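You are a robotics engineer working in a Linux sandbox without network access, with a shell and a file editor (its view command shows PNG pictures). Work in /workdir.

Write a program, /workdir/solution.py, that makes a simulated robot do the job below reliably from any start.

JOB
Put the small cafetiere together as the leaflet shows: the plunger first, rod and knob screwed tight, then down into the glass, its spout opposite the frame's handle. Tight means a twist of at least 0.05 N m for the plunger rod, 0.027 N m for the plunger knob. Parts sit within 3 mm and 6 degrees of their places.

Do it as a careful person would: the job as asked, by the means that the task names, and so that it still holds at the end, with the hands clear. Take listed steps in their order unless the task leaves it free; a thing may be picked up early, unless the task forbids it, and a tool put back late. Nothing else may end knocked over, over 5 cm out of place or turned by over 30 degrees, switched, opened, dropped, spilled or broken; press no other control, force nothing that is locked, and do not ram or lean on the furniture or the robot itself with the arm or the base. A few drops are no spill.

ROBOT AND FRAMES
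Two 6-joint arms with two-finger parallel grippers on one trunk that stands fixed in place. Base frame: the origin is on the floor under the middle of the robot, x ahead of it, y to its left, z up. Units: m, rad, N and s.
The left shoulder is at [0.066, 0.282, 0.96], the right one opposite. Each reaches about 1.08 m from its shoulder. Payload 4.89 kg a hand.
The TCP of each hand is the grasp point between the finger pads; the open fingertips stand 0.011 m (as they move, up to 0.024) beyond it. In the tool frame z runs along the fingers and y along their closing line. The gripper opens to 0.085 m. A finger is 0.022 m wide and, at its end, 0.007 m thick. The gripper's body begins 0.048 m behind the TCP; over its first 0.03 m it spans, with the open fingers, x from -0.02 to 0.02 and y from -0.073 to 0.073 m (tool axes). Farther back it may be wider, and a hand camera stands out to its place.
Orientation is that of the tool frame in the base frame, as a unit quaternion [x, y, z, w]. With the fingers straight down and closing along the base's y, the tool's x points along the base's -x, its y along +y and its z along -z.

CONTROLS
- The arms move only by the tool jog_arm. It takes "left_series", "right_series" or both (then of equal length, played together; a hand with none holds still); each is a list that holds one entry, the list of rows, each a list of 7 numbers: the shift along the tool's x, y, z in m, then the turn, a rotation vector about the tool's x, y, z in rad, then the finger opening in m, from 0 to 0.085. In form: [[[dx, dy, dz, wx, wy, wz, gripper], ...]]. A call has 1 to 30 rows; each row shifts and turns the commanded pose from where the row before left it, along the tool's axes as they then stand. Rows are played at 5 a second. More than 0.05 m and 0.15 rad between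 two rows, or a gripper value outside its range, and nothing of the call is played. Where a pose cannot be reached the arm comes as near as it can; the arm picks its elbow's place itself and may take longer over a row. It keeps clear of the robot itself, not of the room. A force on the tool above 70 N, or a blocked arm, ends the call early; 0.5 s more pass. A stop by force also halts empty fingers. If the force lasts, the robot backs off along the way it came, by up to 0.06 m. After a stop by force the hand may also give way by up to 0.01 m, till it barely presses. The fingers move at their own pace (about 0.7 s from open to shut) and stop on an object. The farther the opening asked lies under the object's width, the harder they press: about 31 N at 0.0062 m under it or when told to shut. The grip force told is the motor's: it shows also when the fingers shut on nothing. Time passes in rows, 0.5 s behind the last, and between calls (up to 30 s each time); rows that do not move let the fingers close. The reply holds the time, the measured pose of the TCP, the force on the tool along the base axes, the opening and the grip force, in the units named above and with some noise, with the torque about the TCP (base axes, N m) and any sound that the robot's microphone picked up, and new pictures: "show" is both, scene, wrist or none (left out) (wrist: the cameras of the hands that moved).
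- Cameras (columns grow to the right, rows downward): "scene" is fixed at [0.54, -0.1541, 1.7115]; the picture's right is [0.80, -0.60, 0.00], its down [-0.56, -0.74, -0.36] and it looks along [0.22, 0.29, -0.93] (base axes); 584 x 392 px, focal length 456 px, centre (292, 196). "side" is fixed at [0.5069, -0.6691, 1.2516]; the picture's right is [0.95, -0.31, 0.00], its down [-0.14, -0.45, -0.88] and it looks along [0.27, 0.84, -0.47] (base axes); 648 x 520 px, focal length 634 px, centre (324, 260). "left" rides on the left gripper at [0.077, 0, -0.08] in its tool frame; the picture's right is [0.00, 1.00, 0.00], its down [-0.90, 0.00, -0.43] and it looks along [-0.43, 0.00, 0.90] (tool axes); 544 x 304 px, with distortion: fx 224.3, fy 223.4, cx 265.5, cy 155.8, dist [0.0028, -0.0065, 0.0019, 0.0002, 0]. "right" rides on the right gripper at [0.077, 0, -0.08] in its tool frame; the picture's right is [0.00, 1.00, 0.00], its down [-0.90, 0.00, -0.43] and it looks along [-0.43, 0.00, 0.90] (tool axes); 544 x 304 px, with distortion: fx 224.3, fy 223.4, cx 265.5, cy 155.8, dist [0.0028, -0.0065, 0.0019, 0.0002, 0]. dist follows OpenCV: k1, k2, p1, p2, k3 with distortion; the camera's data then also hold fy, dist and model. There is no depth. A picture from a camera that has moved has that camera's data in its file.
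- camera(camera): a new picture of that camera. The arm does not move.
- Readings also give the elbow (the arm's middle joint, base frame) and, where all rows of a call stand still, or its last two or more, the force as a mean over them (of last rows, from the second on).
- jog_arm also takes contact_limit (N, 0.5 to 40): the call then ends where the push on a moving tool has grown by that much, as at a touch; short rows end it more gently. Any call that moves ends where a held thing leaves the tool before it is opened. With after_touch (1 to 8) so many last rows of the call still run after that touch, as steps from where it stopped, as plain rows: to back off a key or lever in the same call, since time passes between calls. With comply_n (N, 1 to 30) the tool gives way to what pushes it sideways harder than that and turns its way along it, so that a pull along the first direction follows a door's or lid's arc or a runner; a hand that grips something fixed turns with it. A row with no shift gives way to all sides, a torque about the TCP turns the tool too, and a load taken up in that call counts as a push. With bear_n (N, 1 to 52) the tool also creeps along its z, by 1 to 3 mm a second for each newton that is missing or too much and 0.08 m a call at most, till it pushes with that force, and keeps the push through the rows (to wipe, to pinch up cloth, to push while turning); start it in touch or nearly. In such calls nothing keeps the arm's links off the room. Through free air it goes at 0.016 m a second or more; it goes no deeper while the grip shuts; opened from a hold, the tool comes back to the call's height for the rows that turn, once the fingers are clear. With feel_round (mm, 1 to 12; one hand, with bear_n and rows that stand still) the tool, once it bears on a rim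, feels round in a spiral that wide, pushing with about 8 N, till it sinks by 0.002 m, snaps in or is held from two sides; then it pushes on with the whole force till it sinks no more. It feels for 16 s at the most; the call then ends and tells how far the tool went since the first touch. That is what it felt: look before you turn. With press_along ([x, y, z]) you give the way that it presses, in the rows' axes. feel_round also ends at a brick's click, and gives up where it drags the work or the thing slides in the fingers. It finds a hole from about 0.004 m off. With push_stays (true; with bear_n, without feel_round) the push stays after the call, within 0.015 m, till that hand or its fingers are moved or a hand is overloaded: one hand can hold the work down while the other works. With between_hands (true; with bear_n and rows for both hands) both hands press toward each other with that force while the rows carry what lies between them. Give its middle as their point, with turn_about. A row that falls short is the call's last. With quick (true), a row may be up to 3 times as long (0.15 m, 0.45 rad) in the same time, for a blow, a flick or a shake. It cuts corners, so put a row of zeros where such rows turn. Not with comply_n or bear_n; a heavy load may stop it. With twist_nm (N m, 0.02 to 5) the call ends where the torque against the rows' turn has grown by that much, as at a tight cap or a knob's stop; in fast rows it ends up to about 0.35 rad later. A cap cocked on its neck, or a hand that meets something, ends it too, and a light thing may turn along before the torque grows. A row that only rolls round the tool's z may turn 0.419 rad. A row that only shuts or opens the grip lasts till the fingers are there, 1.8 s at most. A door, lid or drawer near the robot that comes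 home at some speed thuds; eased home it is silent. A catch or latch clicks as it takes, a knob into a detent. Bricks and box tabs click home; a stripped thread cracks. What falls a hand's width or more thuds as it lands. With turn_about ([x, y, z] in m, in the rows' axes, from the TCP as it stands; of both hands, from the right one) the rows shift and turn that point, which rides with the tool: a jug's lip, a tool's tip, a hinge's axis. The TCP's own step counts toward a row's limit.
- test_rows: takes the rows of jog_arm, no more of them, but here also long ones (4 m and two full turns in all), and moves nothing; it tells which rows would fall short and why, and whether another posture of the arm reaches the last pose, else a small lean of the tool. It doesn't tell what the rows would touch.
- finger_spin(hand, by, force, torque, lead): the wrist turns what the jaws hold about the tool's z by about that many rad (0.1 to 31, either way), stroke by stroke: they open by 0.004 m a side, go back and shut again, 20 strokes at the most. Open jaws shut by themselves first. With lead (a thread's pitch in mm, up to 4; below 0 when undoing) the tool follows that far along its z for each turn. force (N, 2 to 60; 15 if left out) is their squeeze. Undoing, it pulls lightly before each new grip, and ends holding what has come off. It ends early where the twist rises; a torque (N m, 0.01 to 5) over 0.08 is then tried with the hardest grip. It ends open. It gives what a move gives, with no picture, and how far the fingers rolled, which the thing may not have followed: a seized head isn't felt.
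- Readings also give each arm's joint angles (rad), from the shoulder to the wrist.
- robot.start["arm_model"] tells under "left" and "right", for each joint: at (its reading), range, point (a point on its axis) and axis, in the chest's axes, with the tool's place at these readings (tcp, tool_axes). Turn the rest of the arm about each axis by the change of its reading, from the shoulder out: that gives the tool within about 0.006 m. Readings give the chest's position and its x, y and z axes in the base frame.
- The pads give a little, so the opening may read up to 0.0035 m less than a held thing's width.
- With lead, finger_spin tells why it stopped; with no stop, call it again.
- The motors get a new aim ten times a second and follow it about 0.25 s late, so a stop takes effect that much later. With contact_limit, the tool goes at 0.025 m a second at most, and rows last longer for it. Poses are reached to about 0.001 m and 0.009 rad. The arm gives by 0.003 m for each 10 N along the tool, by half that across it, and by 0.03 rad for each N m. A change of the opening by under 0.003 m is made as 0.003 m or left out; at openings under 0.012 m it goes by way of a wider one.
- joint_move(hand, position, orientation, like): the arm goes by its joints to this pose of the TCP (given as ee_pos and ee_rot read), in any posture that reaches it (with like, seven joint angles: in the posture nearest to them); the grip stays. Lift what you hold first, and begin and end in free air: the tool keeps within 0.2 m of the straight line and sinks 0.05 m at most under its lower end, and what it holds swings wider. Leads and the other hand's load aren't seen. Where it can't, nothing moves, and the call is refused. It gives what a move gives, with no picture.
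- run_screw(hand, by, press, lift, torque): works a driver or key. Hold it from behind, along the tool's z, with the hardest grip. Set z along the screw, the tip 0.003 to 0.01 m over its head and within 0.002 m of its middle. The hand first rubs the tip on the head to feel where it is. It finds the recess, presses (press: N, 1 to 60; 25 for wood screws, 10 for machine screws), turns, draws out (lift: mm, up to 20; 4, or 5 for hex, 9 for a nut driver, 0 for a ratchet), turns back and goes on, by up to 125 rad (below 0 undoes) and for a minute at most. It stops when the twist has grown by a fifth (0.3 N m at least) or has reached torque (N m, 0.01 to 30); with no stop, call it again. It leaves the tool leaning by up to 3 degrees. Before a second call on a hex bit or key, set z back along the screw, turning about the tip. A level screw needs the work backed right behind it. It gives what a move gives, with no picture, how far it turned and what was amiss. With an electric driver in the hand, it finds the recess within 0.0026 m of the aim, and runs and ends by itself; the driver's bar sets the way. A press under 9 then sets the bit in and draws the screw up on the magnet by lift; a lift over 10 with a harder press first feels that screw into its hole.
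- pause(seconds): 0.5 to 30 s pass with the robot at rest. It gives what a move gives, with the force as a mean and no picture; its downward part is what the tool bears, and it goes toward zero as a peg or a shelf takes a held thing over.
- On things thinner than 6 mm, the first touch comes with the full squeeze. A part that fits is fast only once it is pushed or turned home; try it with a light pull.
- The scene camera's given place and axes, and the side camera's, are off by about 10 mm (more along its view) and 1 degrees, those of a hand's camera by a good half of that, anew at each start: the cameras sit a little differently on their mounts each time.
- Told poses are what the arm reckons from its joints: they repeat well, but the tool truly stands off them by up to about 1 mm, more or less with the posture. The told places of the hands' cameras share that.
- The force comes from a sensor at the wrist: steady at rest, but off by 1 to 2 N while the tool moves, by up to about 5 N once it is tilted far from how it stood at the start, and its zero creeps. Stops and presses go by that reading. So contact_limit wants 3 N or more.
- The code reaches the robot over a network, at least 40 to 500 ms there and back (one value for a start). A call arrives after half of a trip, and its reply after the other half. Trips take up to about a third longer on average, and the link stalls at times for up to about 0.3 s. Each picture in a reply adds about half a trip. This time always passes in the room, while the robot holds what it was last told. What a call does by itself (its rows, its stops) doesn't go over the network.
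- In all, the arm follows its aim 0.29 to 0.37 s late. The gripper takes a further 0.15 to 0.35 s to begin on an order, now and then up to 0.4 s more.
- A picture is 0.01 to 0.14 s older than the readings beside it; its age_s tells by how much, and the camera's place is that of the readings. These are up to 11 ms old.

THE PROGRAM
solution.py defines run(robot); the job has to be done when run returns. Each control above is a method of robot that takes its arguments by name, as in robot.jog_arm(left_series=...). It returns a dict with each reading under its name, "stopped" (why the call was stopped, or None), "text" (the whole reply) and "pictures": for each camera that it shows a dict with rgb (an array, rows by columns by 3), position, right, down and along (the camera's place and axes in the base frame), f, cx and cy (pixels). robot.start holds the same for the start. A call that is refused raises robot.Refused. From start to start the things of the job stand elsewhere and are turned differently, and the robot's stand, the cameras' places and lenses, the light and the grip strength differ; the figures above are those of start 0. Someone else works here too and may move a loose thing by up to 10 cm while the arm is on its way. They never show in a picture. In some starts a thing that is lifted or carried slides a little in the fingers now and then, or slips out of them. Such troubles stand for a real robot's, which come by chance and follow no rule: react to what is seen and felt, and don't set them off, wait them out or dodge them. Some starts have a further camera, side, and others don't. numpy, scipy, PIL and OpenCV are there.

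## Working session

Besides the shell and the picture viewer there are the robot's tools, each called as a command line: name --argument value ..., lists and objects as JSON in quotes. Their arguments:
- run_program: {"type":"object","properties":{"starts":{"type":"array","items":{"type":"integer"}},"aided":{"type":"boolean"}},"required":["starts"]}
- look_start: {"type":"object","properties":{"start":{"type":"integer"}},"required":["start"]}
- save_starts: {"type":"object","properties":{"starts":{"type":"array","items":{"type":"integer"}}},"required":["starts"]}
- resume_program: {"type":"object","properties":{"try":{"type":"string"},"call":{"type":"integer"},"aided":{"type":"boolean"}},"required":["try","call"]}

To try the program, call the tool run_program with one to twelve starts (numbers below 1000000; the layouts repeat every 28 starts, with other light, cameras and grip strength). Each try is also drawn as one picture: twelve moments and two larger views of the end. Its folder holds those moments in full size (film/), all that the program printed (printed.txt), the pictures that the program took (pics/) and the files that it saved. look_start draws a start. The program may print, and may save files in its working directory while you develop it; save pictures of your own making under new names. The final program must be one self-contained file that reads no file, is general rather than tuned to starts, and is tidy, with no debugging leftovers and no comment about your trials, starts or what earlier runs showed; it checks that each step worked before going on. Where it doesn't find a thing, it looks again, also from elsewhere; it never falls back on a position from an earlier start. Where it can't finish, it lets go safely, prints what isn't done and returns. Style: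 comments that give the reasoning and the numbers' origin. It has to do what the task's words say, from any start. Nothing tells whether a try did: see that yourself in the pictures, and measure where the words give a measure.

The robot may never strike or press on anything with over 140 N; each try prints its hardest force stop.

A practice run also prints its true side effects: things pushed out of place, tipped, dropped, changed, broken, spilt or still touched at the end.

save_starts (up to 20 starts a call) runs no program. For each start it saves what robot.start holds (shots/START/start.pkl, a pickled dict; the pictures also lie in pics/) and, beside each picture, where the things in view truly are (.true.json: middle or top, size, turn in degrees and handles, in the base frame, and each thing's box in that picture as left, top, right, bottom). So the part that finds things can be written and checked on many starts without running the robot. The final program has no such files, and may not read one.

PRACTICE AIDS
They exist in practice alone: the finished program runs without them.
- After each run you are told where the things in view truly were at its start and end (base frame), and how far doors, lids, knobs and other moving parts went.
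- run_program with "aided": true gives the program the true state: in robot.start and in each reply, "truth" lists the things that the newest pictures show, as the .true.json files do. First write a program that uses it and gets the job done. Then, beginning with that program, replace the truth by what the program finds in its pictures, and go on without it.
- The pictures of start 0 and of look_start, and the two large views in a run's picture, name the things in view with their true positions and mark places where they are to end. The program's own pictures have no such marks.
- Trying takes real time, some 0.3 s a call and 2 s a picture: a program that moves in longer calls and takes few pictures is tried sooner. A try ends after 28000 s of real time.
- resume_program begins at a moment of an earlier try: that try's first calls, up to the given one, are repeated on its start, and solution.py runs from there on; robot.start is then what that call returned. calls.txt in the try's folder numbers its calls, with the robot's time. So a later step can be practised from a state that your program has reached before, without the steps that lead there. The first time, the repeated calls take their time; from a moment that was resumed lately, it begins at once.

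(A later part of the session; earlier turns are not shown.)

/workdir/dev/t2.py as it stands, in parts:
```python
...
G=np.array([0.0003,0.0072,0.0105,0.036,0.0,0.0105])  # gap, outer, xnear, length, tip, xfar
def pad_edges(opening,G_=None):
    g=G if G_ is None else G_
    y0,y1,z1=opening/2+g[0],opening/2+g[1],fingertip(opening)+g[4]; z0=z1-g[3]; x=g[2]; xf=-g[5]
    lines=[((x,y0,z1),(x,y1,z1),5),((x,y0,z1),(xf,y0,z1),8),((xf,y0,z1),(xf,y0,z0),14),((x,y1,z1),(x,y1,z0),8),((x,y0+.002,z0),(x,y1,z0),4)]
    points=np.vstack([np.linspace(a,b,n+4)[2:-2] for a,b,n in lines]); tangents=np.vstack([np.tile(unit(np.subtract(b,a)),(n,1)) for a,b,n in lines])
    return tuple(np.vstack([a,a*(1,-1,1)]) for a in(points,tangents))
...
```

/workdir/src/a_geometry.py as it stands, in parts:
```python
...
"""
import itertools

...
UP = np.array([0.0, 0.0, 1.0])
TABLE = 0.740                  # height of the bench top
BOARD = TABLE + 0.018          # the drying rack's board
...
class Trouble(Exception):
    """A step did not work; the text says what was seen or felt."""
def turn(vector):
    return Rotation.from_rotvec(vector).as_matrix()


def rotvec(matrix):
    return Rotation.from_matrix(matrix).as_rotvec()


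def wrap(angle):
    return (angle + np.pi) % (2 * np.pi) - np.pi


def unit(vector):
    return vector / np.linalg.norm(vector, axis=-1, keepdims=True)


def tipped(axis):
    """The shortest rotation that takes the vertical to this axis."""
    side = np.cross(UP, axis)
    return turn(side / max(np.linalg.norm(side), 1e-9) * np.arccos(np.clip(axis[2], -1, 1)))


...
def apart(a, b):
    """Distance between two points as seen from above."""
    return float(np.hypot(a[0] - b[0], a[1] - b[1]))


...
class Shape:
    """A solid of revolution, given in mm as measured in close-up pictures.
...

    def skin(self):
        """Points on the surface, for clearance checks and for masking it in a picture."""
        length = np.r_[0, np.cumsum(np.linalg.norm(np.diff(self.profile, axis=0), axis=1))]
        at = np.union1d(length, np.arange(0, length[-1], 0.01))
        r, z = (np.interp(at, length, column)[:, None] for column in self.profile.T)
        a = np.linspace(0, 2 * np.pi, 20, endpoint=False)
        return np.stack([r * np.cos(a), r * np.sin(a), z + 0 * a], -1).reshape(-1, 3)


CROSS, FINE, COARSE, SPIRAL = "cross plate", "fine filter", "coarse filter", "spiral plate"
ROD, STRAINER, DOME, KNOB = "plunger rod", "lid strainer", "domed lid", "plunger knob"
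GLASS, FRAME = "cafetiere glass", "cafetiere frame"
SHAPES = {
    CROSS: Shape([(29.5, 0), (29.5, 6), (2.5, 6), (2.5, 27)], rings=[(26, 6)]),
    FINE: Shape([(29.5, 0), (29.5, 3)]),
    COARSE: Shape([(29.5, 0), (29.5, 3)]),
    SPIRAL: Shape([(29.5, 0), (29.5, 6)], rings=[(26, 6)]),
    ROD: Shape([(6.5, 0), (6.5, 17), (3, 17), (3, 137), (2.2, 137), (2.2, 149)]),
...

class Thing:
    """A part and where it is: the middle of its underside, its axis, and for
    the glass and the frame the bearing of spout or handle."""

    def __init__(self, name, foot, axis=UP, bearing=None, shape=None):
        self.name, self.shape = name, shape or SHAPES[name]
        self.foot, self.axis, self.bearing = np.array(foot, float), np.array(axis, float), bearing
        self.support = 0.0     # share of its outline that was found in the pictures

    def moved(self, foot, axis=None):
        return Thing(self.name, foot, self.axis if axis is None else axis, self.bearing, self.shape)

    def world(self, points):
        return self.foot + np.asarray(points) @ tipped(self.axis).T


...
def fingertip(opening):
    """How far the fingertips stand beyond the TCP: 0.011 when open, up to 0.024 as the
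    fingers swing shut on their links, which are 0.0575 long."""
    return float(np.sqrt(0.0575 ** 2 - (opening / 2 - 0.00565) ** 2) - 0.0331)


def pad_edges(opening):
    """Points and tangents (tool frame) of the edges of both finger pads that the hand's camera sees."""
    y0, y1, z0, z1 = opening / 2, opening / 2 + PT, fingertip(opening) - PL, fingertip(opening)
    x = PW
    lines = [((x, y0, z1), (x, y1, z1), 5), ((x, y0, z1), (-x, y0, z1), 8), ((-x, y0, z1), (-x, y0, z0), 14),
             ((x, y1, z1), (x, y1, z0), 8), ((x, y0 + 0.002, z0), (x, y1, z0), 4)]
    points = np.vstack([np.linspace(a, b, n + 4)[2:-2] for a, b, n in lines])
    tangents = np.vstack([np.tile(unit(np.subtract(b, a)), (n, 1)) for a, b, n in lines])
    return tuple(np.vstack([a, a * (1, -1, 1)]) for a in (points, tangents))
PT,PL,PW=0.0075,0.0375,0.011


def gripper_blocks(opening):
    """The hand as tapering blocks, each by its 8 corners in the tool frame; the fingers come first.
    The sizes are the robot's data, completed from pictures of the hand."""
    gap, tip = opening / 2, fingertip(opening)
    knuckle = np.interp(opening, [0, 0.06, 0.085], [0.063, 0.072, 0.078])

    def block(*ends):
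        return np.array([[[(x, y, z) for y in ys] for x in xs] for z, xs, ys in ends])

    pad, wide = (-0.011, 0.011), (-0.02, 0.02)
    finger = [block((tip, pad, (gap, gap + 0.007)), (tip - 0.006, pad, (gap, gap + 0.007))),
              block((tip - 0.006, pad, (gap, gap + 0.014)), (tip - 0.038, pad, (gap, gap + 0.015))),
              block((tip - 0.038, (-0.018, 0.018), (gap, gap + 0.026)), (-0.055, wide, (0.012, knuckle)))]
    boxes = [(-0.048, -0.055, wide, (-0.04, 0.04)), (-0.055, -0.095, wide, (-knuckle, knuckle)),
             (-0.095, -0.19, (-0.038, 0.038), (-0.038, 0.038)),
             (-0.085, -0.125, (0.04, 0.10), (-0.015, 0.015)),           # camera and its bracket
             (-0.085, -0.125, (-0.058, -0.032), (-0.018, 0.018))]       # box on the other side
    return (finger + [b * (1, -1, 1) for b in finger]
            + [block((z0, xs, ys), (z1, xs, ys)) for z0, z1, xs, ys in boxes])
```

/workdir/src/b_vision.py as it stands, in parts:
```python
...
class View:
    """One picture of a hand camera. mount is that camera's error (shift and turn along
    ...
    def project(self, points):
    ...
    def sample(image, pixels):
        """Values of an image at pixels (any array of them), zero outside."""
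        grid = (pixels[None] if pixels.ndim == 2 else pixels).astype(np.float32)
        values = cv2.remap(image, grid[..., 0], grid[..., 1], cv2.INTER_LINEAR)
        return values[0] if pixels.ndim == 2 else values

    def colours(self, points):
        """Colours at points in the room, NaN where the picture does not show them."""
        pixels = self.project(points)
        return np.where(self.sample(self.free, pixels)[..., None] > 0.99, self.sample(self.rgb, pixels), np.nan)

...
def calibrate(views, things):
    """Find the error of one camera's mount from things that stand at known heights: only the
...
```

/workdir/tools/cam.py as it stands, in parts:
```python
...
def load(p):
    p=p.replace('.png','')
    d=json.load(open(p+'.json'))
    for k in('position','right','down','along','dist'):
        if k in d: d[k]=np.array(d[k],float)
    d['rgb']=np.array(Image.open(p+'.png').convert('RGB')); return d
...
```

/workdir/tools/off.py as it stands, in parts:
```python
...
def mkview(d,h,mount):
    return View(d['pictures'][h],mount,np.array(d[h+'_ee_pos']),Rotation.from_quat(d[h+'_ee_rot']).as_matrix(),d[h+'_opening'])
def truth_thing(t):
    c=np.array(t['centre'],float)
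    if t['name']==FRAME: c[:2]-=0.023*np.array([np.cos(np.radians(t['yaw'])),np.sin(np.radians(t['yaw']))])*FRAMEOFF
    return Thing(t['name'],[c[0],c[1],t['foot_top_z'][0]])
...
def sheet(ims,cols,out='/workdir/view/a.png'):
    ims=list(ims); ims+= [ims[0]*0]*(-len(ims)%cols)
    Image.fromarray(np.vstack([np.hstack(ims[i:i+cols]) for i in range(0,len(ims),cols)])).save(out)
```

```bash
cd /workdir
python - <<'E'
s=open('src/a_geometry.py').read()
i=s.index('def pad_edges'); j=s.index('def gripper_blocks')
s=s[:i]+'''def pad_edges(opening):
    """Points and tangents (tool frame) of the edges of both finger pads that the hand's camera sees."""
    near, far, thick, long, over = PAD
    y0, y1, z1 = opening / 2, opening / 2 + thick, fingertip(opening) + over
    z0 = z1 - long
    lines = [((near, y0, z1), (near, y1, z1), 5), ((near, y0, z1), (far, y0, z1), 8), ((far, y0, z1), (far, y0, z0), 14),
             ((near, y1, z1), (near, y1, z0), 8), ((near, y0 + 0.002, z0), (near, y1, z0), 4)]
    points = np.vstack([np.linspace(a, b, n + 4)[2:-2] for a, b, n in lines])
    tangents = np.vstack([np.tile(unit(np.subtract(b, a)), (n, 1)) for a, b, n in lines])
    return tuple(np.vstack([a, a * (1, -1, 1)]) for a in (points, tangents))
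PAD = np.array([0.0097, -0.0097, 0.0083, 0.0353, 0.0003])


'''+s[j:]
s=s.replace('''    def skin(self):''','''    def carrying(self, part, z):
        """The shape of this one with a part slid onto it, the part's foot at height z."""
        own = self.profile[1:-1]
        cuts = [(np.interp(h, own[:, 1], own[:, 0]), h) for h in (z - 1e-5, z + part.height + 1e-5)]
        above = [cuts[1], *own[own[:, 1] > cuts[1][1]]] if cuts[1][1] < self.height else []
        profile = [*own[own[:, 1] < cuts[0][1]], cuts[0], *(part.profile[1:-1] + (0, z)), *above]
        return Shape(np.array(profile) * 1000, (part.rings + (0, z)) * 1000)

    def skin(self):''')
s=s.replace('''class Thing:''','''# Height of each part's foot in the finished plunger, which stands on its cross plate.
SEATS = {FINE: 0.006, COARSE: 0.009, SPIRAL: 0.012, ROD: 0.018, STRAINER: 0.0335, DOME: 0.0485, KNOB: 0.1575}
# The glass with the plunger in it: the lid lies on its rim, the knob stands just over the lid.
FILLED = SHAPES[GLASS].carrying(SHAPES[DOME], 0.1325).carrying(SHAPES[KNOB], 0.1625)
FRAME_FLOOR = 0.010            # what the glass stands on in the frame


class Thing:''')
s=s.replace('''    def world(self, points):''','''    @property
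    def top(self):
        return self.foot[2] + self.shape.height

    def columns(self):
        """Upright cylinders (x, y, radius, top) that enclose it."""
        profile = self.shape.profile
        steps = [(r, z) for r, z in profile[1:-1] if not ((profile[:, 0] >= r) & (profile[:, 1] > z)).any()]
        lean = np.hypot(*self.axis[:2])
        columns = [(*(self.foot + z * self.axis)[:2], r, self.foot[2] + z + r * lean) for r, z in steps]
        if self.name == FRAME:         # its feet reach out 0.048, its handle 0.084
            way = np.array([np.cos(self.bearing), np.sin(self.bearing)])
            columns += [(*self.foot[:2], 0.048, TABLE + 0.015)]
            columns += [(*(self.foot[:2] + r * way), 0.010, self.top) for r in (0.046, 0.06, 0.075)]
        return columns

    def world(self, points):''')
open('src/a_geometry.py','w').write(s)
E
cat > src/d_arm.py <<'E'


# ---------------------------------------------------------------- the arms

DOWN = np.diag([-1.0, 1.0, -1.0])      # fingers straight down, the camera on the robot's side
ROLL = 2.9                             # the wrist rolls 3.05 either way; this much is used
STRETCH = 0.803                        # upper arm and forearm span 0.817; this keeps the elbow bent


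class Pose:
    """Where a hand's TCP is and how its tool axes lie."""

    def __init__(self, tcp, tool):
        self.tcp, self.tool = np.array(tcp, float), tool

    def shifted(self, shift):
        return Pose(self.tcp + shift, self.tool)

    def swung(self, pivot, angle):
        """Turned about the vertical through the pivot; clockwise from above is negative."""
        swing = turn(UP * angle)
        return Pose(pivot + swing @ (self.tcp - pivot), swing @ self.tool)

    def world(self, points):
        return self.tcp + points @ self.tool.T


def tool_axes(heading, pitch=0.0, bank=0.0):
    """Fingers down, then pitched forward, away from the camera's side, then turned to the heading."""
    return turn(UP * heading) @ turn([bank, -pitch, 0]) @ DOWN


@functools.lru_cache(maxsize=None)
def gripper_points(opening):
    """Points on the hand's surface, close enough together that the rod cannot slip between them."""
    points = []
    for block in gripper_blocks(opening):
        for axis in range(3):
            spacing = 0.008 if block[..., 2].min() > -0.02 else 0.013
            count = 2 + int(np.linalg.norm(np.diff(block[tuple(slice(None, None, n - 1) for n in block.shape[:3])],
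                                                   axis=axis), axis=-1).max() / spacing)
            block = np.linspace(*np.moveaxis(block, axis, 0), count, axis=axis)
        outer = np.ones(block.shape[:3], bool)
        outer[1:-1, 1:-1, 1:-1] = False
        points.append(block[outer])
    return np.vstack(points)


class Hold:
    """How a part sits in a hand: its foot and its axis in the tool frame."""

    def __init__(self, thing, foot, axis):
        self.thing, self.foot, self.axis = thing, foot, unit(axis)

    def pose(self, foot, heading, axis=UP):
        """The hand's pose that has the part at this place."""
        tool = tipped(axis) @ turn(UP * heading) @ tipped(DOWN @ self.axis).T @ DOWN
        return Pose(foot - tool @ self.foot, tool)

    def part(self, pose):
        return self.thing.moved(pose.world(self.foot), pose.tool @ self.axis)

    def skin(self):
        return Thing(self.thing.name, self.foot, DOWN @ self.axis, shape=self.thing.shape).world(
            self.thing.shape.skin()) @ DOWN + self.foot - self.foot @ DOWN


class Arm:
    """One arm: its reach, the pose it was last told, and its readings."""

    def __init__(self, robot, name):
        self.robot, self.name, self.side = robot, name, 1 if name == "left" else -1
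        self.base = np.add(robot.start["chest position"], robot.start["arm_model"][name]["point"][0])
        self.mount = np.zeros(6)
        self.hold = None
        self.read(robot.start)
        self.told, self.gap = self.pose, min(self.opening, 0.085)

    def read(self, reply):
        key = self.name + "_"
        self.pose = Pose(reply[key + "ee_pos"], Rotation.from_quat(reply[key + "ee_rot"]).as_matrix())
        self.force, self.opening = np.array(reply[key + "contact_force"]), reply[key + "opening"]

    def view(self, reply=None):
        """A picture of this hand's camera, with what the hand holds masked out."""
        reply = reply or self.robot.camera(camera=self.name)
        self.read(reply)
        return View(reply["pictures"][self.name], self.mount, self.pose.tcp, self.pose.tool, self.opening)

    def posture(self, pose):
        """Inverse kinematics with the link lengths of arm_model. Gives whether the pose is within
        reach, the arm's bearing, the wrist's roll and the middles of wrist and forearm."""
        wrist = pose.tcp - 0.242 * pose.tool[:, 2]
        span = max(apart(wrist, self.base), 0.2)
        bearing = np.arctan2(*(wrist - self.base)[1::-1]) + self.side * np.arcsin(0.1333 / span)
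        across = np.array([-np.sin(bearing), np.cos(bearing), 0])
        hinge = np.cross(pose.tool[:, 2], across)
        bend, hinge = np.linalg.norm(hinge), unit(hinge)      # bend 0: the wrist is singular
        roll = np.arctan2(np.cross(-hinge, pose.tool[:, 0]) @ pose.tool[:, 2], -hinge @ pose.tool[:, 0])
        inner = wrist - 0.1 * hinge
        end = inner + self.side * 0.1333 * across
        reached = 0.3 < np.linalg.norm(end - self.base) < STRETCH and abs(roll) < ROLL + 0.03 and bend > 0.55
        links = [wrist + 0.08 * pose.tool[:, 2], wrist, inner, (inner + end) / 2, end, end + 0.1 * unit(self.base - end)]
        return reached, bearing, roll, np.array(links)

    def reaches(self, *poses):
        return all(self.posture(pose)[0] for pose in poses)

    def upright(self, tcp, roll):
        """The pose with the fingers straight down and the wrist at this roll."""
        return Pose(tcp, tool_axes(self.posture(Pose(tcp, DOWN))[1] - roll))

    def line(self, start, end, speed=0.045):
        """The poses of the rows from start to end. Heading and lean change evenly, so a held part
        stays upright, and the heading goes the way round that the wrist's roll allows."""
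        ends = []
        for pose in (start, end):
            lean = tipped(-pose.tool[:, 2])
            heading = rotvec(lean.T @ pose.tool @ DOWN)[2]
            bank, pitch, _ = turn(-UP * heading) @ rotvec(lean) * (1, -1, 1)
            _, bearing, roll, _ = self.posture(pose)
            ends.append(np.array([*pose.tcp, bearing - roll + wrap(heading - bearing + roll), pitch, bank]))
        change = ends[1] - ends[0]
        angle = np.hypot(change[3] * (1 + 0.1 * np.abs(ends[0][4:]).sum()), np.abs(change[4:]).sum())
        count = 1 + int(max(np.linalg.norm(change[:3]) / speed, angle / 0.135))   # rows end at 0.05 m, 0.15 rad
        return [Pose(p[:3], tool_axes(*p[3:])) for p in np.linspace(*ends, count + 1)[1:]]

    def rows(self, steps):
        """Rows for a list of poses and finger openings. Each row starts where the rounded
        rows before it really lead, so the rounding never adds up."""
        rows = []
        for step in steps:
            shift = spin = np.zeros(3)
            if isinstance(step, Pose):
                shift = np.round((step.tcp - self.told.tcp) @ self.told.tool, 4)
                spin = np.round(rotvec(self.told.tool.T @ step.tool), 3)
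                if abs(spin[2]) > 0.15:                    # a long row may only roll
                    shift, spin = np.zeros(3), spin * UP
                self.told = Pose(self.told.world(shift), self.told.tool @ turn(spin))
            else:
                self.gap = step
            rows.append([float(v) for v in (*shift, *spin, self.gap)])
        return rows

    def play(self, steps, **options):
        """Go through the steps. Returns why the robot stopped early, or None."""
        for first in range(0, len(steps), 30):
            reply = self.robot.jog_arm(**{self.name + "_series": [self.rows(steps[first:first + 30])]}, **options)
            self.read(reply)
            if reply["stopped"]:
                self.told = self.pose          # after a stop the robot holds the pose it got to
                return reply["stopped"]
        return None

    def go(self, *goals, speed=0.045):
        """Move through free air and come to rest; a goal is a pose or a finger opening."""
        steps, last = [], self.told
        for goal in goals:
            steps += self.line(last, goal, speed) if isinstance(goal, Pose) else [goal]
            last = goal if isinstance(goal, Pose) else last
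        stopped = self.play(steps + [last])
        if stopped or np.linalg.norm(self.pose.tcp - last.tcp) > 0.012:
            self.told = self.pose
            raise Trouble(f"the {self.name} hand did not get where it was sent ({stopped})")

    def feel(self, goal, speed, limit=4):
        """Move until something is touched; tells whether. The stop takes 0.3 s, and the arm gives
        1 mm for about 2 N, so each mm of a row adds about 3 N to the limit."""
        return self.play(self.line(self.told, goal, speed), contact_limit=limit) is not None
E
sed -i 's/^import itertools/import functools\nimport itertools/' src/a_geometry.py
cat > src/c_scene.py <<'E'


# ---------------------------------------------------------------- the bench

CELL = 0.0025
GRID = np.stack(np.meshgrid(np.arange(0.45, 1.2, CELL), np.arange(-0.6, 0.85, CELL), [0.0], indexing="ij"), -1)[:, :, 0]
AHEAD = (GRID[..., 0] > 0.62) & (GRID[..., 0] < 1.0) & (np.abs(GRID[..., 1] - 0.1) < 0.45)   # surely bench


def on_grid(image, points):
    """Values of a map of the bench under points in the room."""
    cells = np.round((points[..., :2] - GRID[0, 0, :2]) / CELL).astype(int).clip(0, np.array(image.shape) - 1)
    return image[cells[..., 0], cells[..., 1]]


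def distance_to(mask):
    """For each cell the distance to the mask; inside it the depth, as a negative number."""
    return CELL * (ndimage.distance_transform_edt(~mask) - ndimage.distance_transform_edt(mask))


def largest(mask):
    labels, count = ndimage.label(mask)
    return labels == 1 + np.argmax(np.bincount(labels.ravel(), minlength=count + 2)[1:])


def tint(view, points):
    """Brightness, warmth (red over blue) and green at these points, as logarithms relative to the
    bench in the same picture: that takes out each camera's exposure and colour cast."""
    basis = np.array([[1 / 3, 1, -0.5], [1 / 3, 0, 1], [1 / 3, -1, -0.5]])
    if not hasattr(view, "bench"):
        view.bench = np.nanmedian(np.log(view.colours((GRID + UP * TABLE)[AHEAD][::23]) + 8) @ basis, axis=0)
    return np.log(view.colours(points) + 8) @ basis - view.bench


class Bench:
    """What stands where: the job's parts, the rack, the side wall, and whatever else is not bare bench."""

    def __init__(self, views):
        plain, wood, seen = (np.zeros(GRID.shape[:2]) for _ in range(3))
        for view in views:
            bright, warm, green = np.moveaxis(tint(view, GRID + UP * TABLE), -1, 0)
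            slope = view.sample(cv2.blur(view.slope, (3, 3)), view.project(GRID + UP * TABLE))
            plain += (np.abs(warm) < 0.14) & (bright > -0.6) & (bright < 0.4) & (slope < 3 * view.noise + 1)
            bright, warm, green = np.moveaxis(tint(view, GRID + UP * BOARD), -1, 0)
            wood += (warm > 0.42) & (bright > -0.2)
            seen += np.isfinite(warm)
        # A shadow or a tall thing covers a spot in some views only, so two plain sightings prove it bare.
        self.bare = largest(ndimage.binary_opening(plain >= np.clip(seen / 2, 1, 2), iterations=2))
        self.front = GRID[int(np.median(self.bare.argmax(axis=0)[self.bare.any(axis=0)])), 0, 0]
        self.wall = np.percentile([GRID[0, row.nonzero()[0][-1], 1] for row in self.bare if row.any()], 75)
        board = largest(ndimage.binary_closing((wood > 0.5 * seen) & (GRID[..., 0] > self.front), iterations=2)
                        & ndimage.binary_dilation(AHEAD, iterations=30))
        self.rack = np.zeros(board.shape, np.uint8)
        cv2.fillConvexPoly(self.rack, cv2.boxPoints(cv2.minAreaRect(cv2.findNonZero(board.astype(np.uint8)))).astype(np.int32), 1)
        self.rack = distance_to(self.rack > 0)
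        self.things = {}

    def settle(self, things):
        """Take the job's parts in; all else that covers the bench is strange and is kept clear of."""
        self.things = things
        known = self.rack < 0.02
        for x, y, radius, _ in itertools.chain(*(t.columns() for t in things.values())):
            known |= np.hypot(GRID[..., 0] - x, GRID[..., 1] - y) < radius + 0.03
        strange = ~self.bare & ~known & (GRID[..., 0] > self.front + 0.02)
        self.strange = distance_to(ndimage.binary_opening(strange, iterations=2))

    def clearance(self, points, ignore=(), ground=True):
        """How far the nearest obstacle is from each point. Heights are known better
        than places, so the room above a thing counts double, that above the bench fourfold."""
        z = points[:, 2]
        strange = on_grid(self.strange, points)
        # A strange thing is taken to be 0.05 high at its edge and to rise twice as fast as it
        # widens, up to 0.28: that covers the mill's parts and the leaning leaflets.
        room = np.maximum(strange, (z - TABLE - np.minimum(0.05 - 2 * np.minimum(strange, 0), 0.28)) / 2)
        room = np.minimum(room, self.wall - points[:, 1])
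        if ground:
            room = np.minimum(room, np.maximum(on_grid(self.rack, points), 3 * (z - BOARD)))
            room = np.minimum(room, np.where(z < TABLE + 0.001, 4 * (z - TABLE), np.inf))
        columns = np.array([c for name, t in self.things.items() if name not in ignore for c in t.columns()])
        for x, y, radius, top in columns:
            room = np.minimum(room, np.maximum(np.hypot(points[:, 0] - x, points[:, 1] - y) - radius, 2 * (z - top)))
        return room
E
cat > dev/t3.py <<'E'
exec(open('/workdir/tools/off.py').read())
ims=[]
for s in(5,13,20,24):
    D=[pickle.load(open(f,'rb')) for f in sorted(glob.glob(f'runs/009_start{s}/v*.pkl'))]
    T={}
    for d in D: T.update({t['name']:t for t in d['truth']})
    things={n:truth_thing(T[n]) for n in SHAPES}; things[FRAME].bearing=np.radians(T[FRAME]['yaw'])
    V=[]
    for h in('left','right'):
        m=np.zeros(6); W=[mkview(d,h,m) for d in D]; calibrate(W,[t for t in things.values() if t.name not in(GLASS,ROD)]); V+=W
    t0=time.time(); B=Bench(V); B.settle(things); print(s,B.front,B.wall,time.time()-t0)
    im=np.nan_to_num(np.nanmedian([v.colours(GRID+UP*TABLE) for v in V],axis=0)).astype(np.uint8)
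    ims.append(im[::-1,::-1].copy())
    im=im.copy(); im[B.bare]=im[B.bare]*.5+[0,100,0]; im[B.strange<0]=im[B.strange<0]*.5+[120,0,0]; im[abs(B.rack)<.003]=(0,0,255); ims.append(im[::-1,::-1])
sheet(ims[0:4:2]+ims[1:4:2]+ims[4::2]+ims[5::2],2)
E
python dev/t3.py 2>&1 | grep -v -i warn
```

```text
  im=np.nan_to_num(np.nanmedian([v.colours(GRID+UP*TABLE) for v in V],axis=0)).astype(np.uint8)
5 0.5650000000000002 0.7299999999999717 0.7843761444091797
13 0.5675000000000001 0.7799999999999706 0.6661765575408936
20 0.5950000000000002 0.6299999999999738 0.576540470123291
24 0.5450000000000002 0.6274999999999739 0.5869686603546143
```

View /workdir/view/a.png

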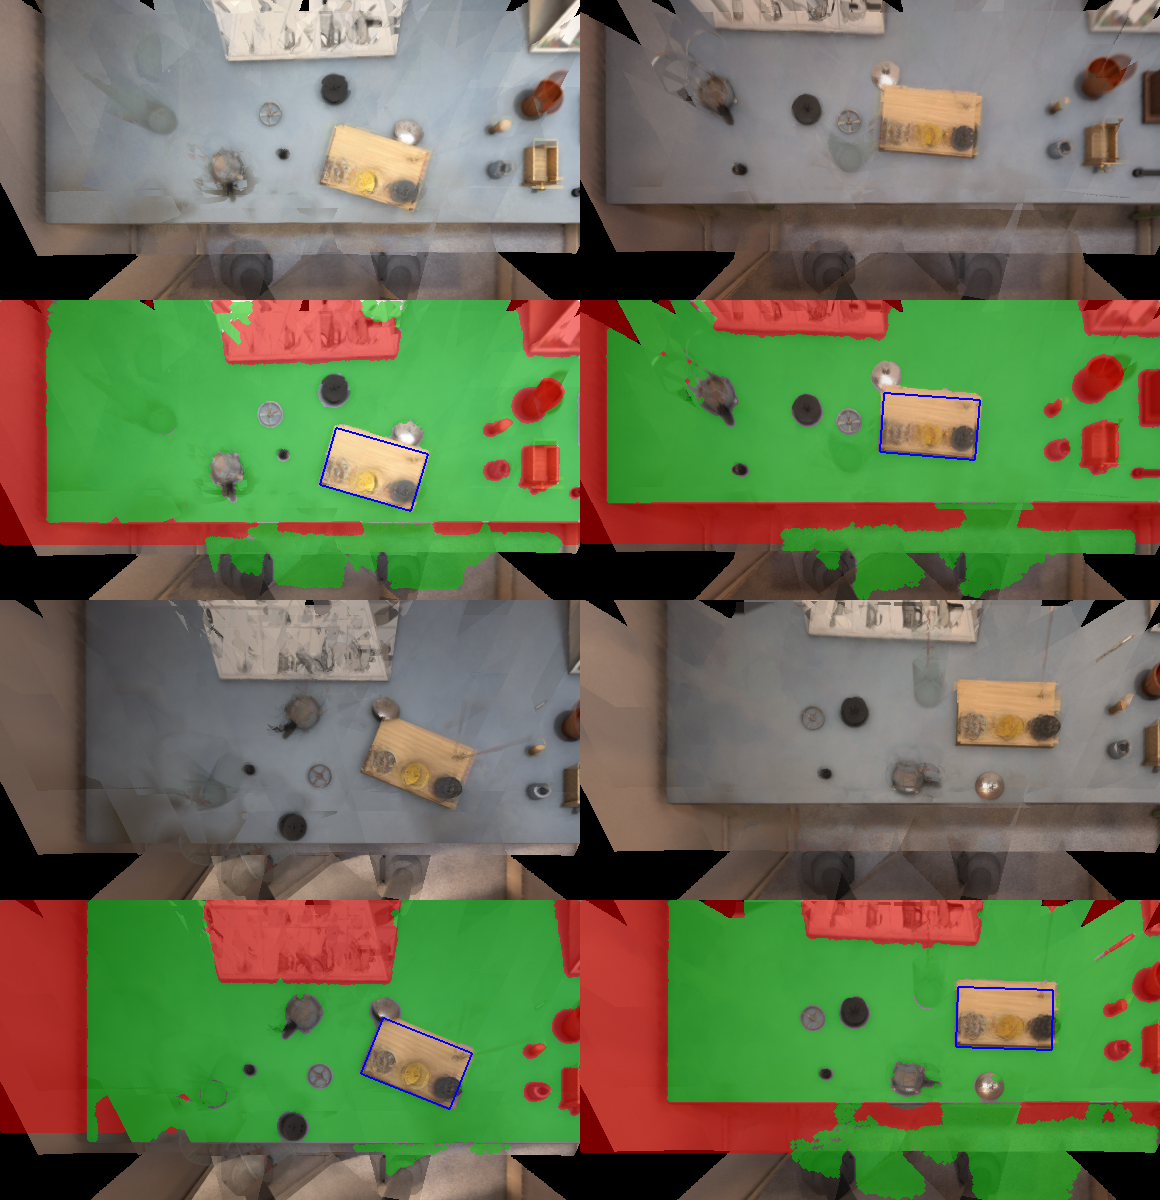

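```bash
cd /workdir && ls && wc -l src/*.py tools/*.py dev/*.py
```

```text
__pycache__
dev
pics
runs
shots
solution.py
src
start0
tools
view
  227 src/a_geometry.py
  228 src/b_vision.py
   82 src/c_scene.py
  169 src/d_arm.py
   16 tools/cam.py
   12 tools/mont.py
   25 tools/off.py
    6 tools/up.py
   47 dev/base0.py
   41 dev/base1.py
   32 dev/e1.py
   18 dev/e2.py
   25 dev/e3.py
   14 dev/e4.py
   63 dev/e5.py
   15 dev/e6.py
   19 dev/e7.py
   33 dev/e8.py
   27 dev/e9.py
   19 dev/t1.py
   39 dev/t2.py
   15 dev/t3.py
 1172 total
```

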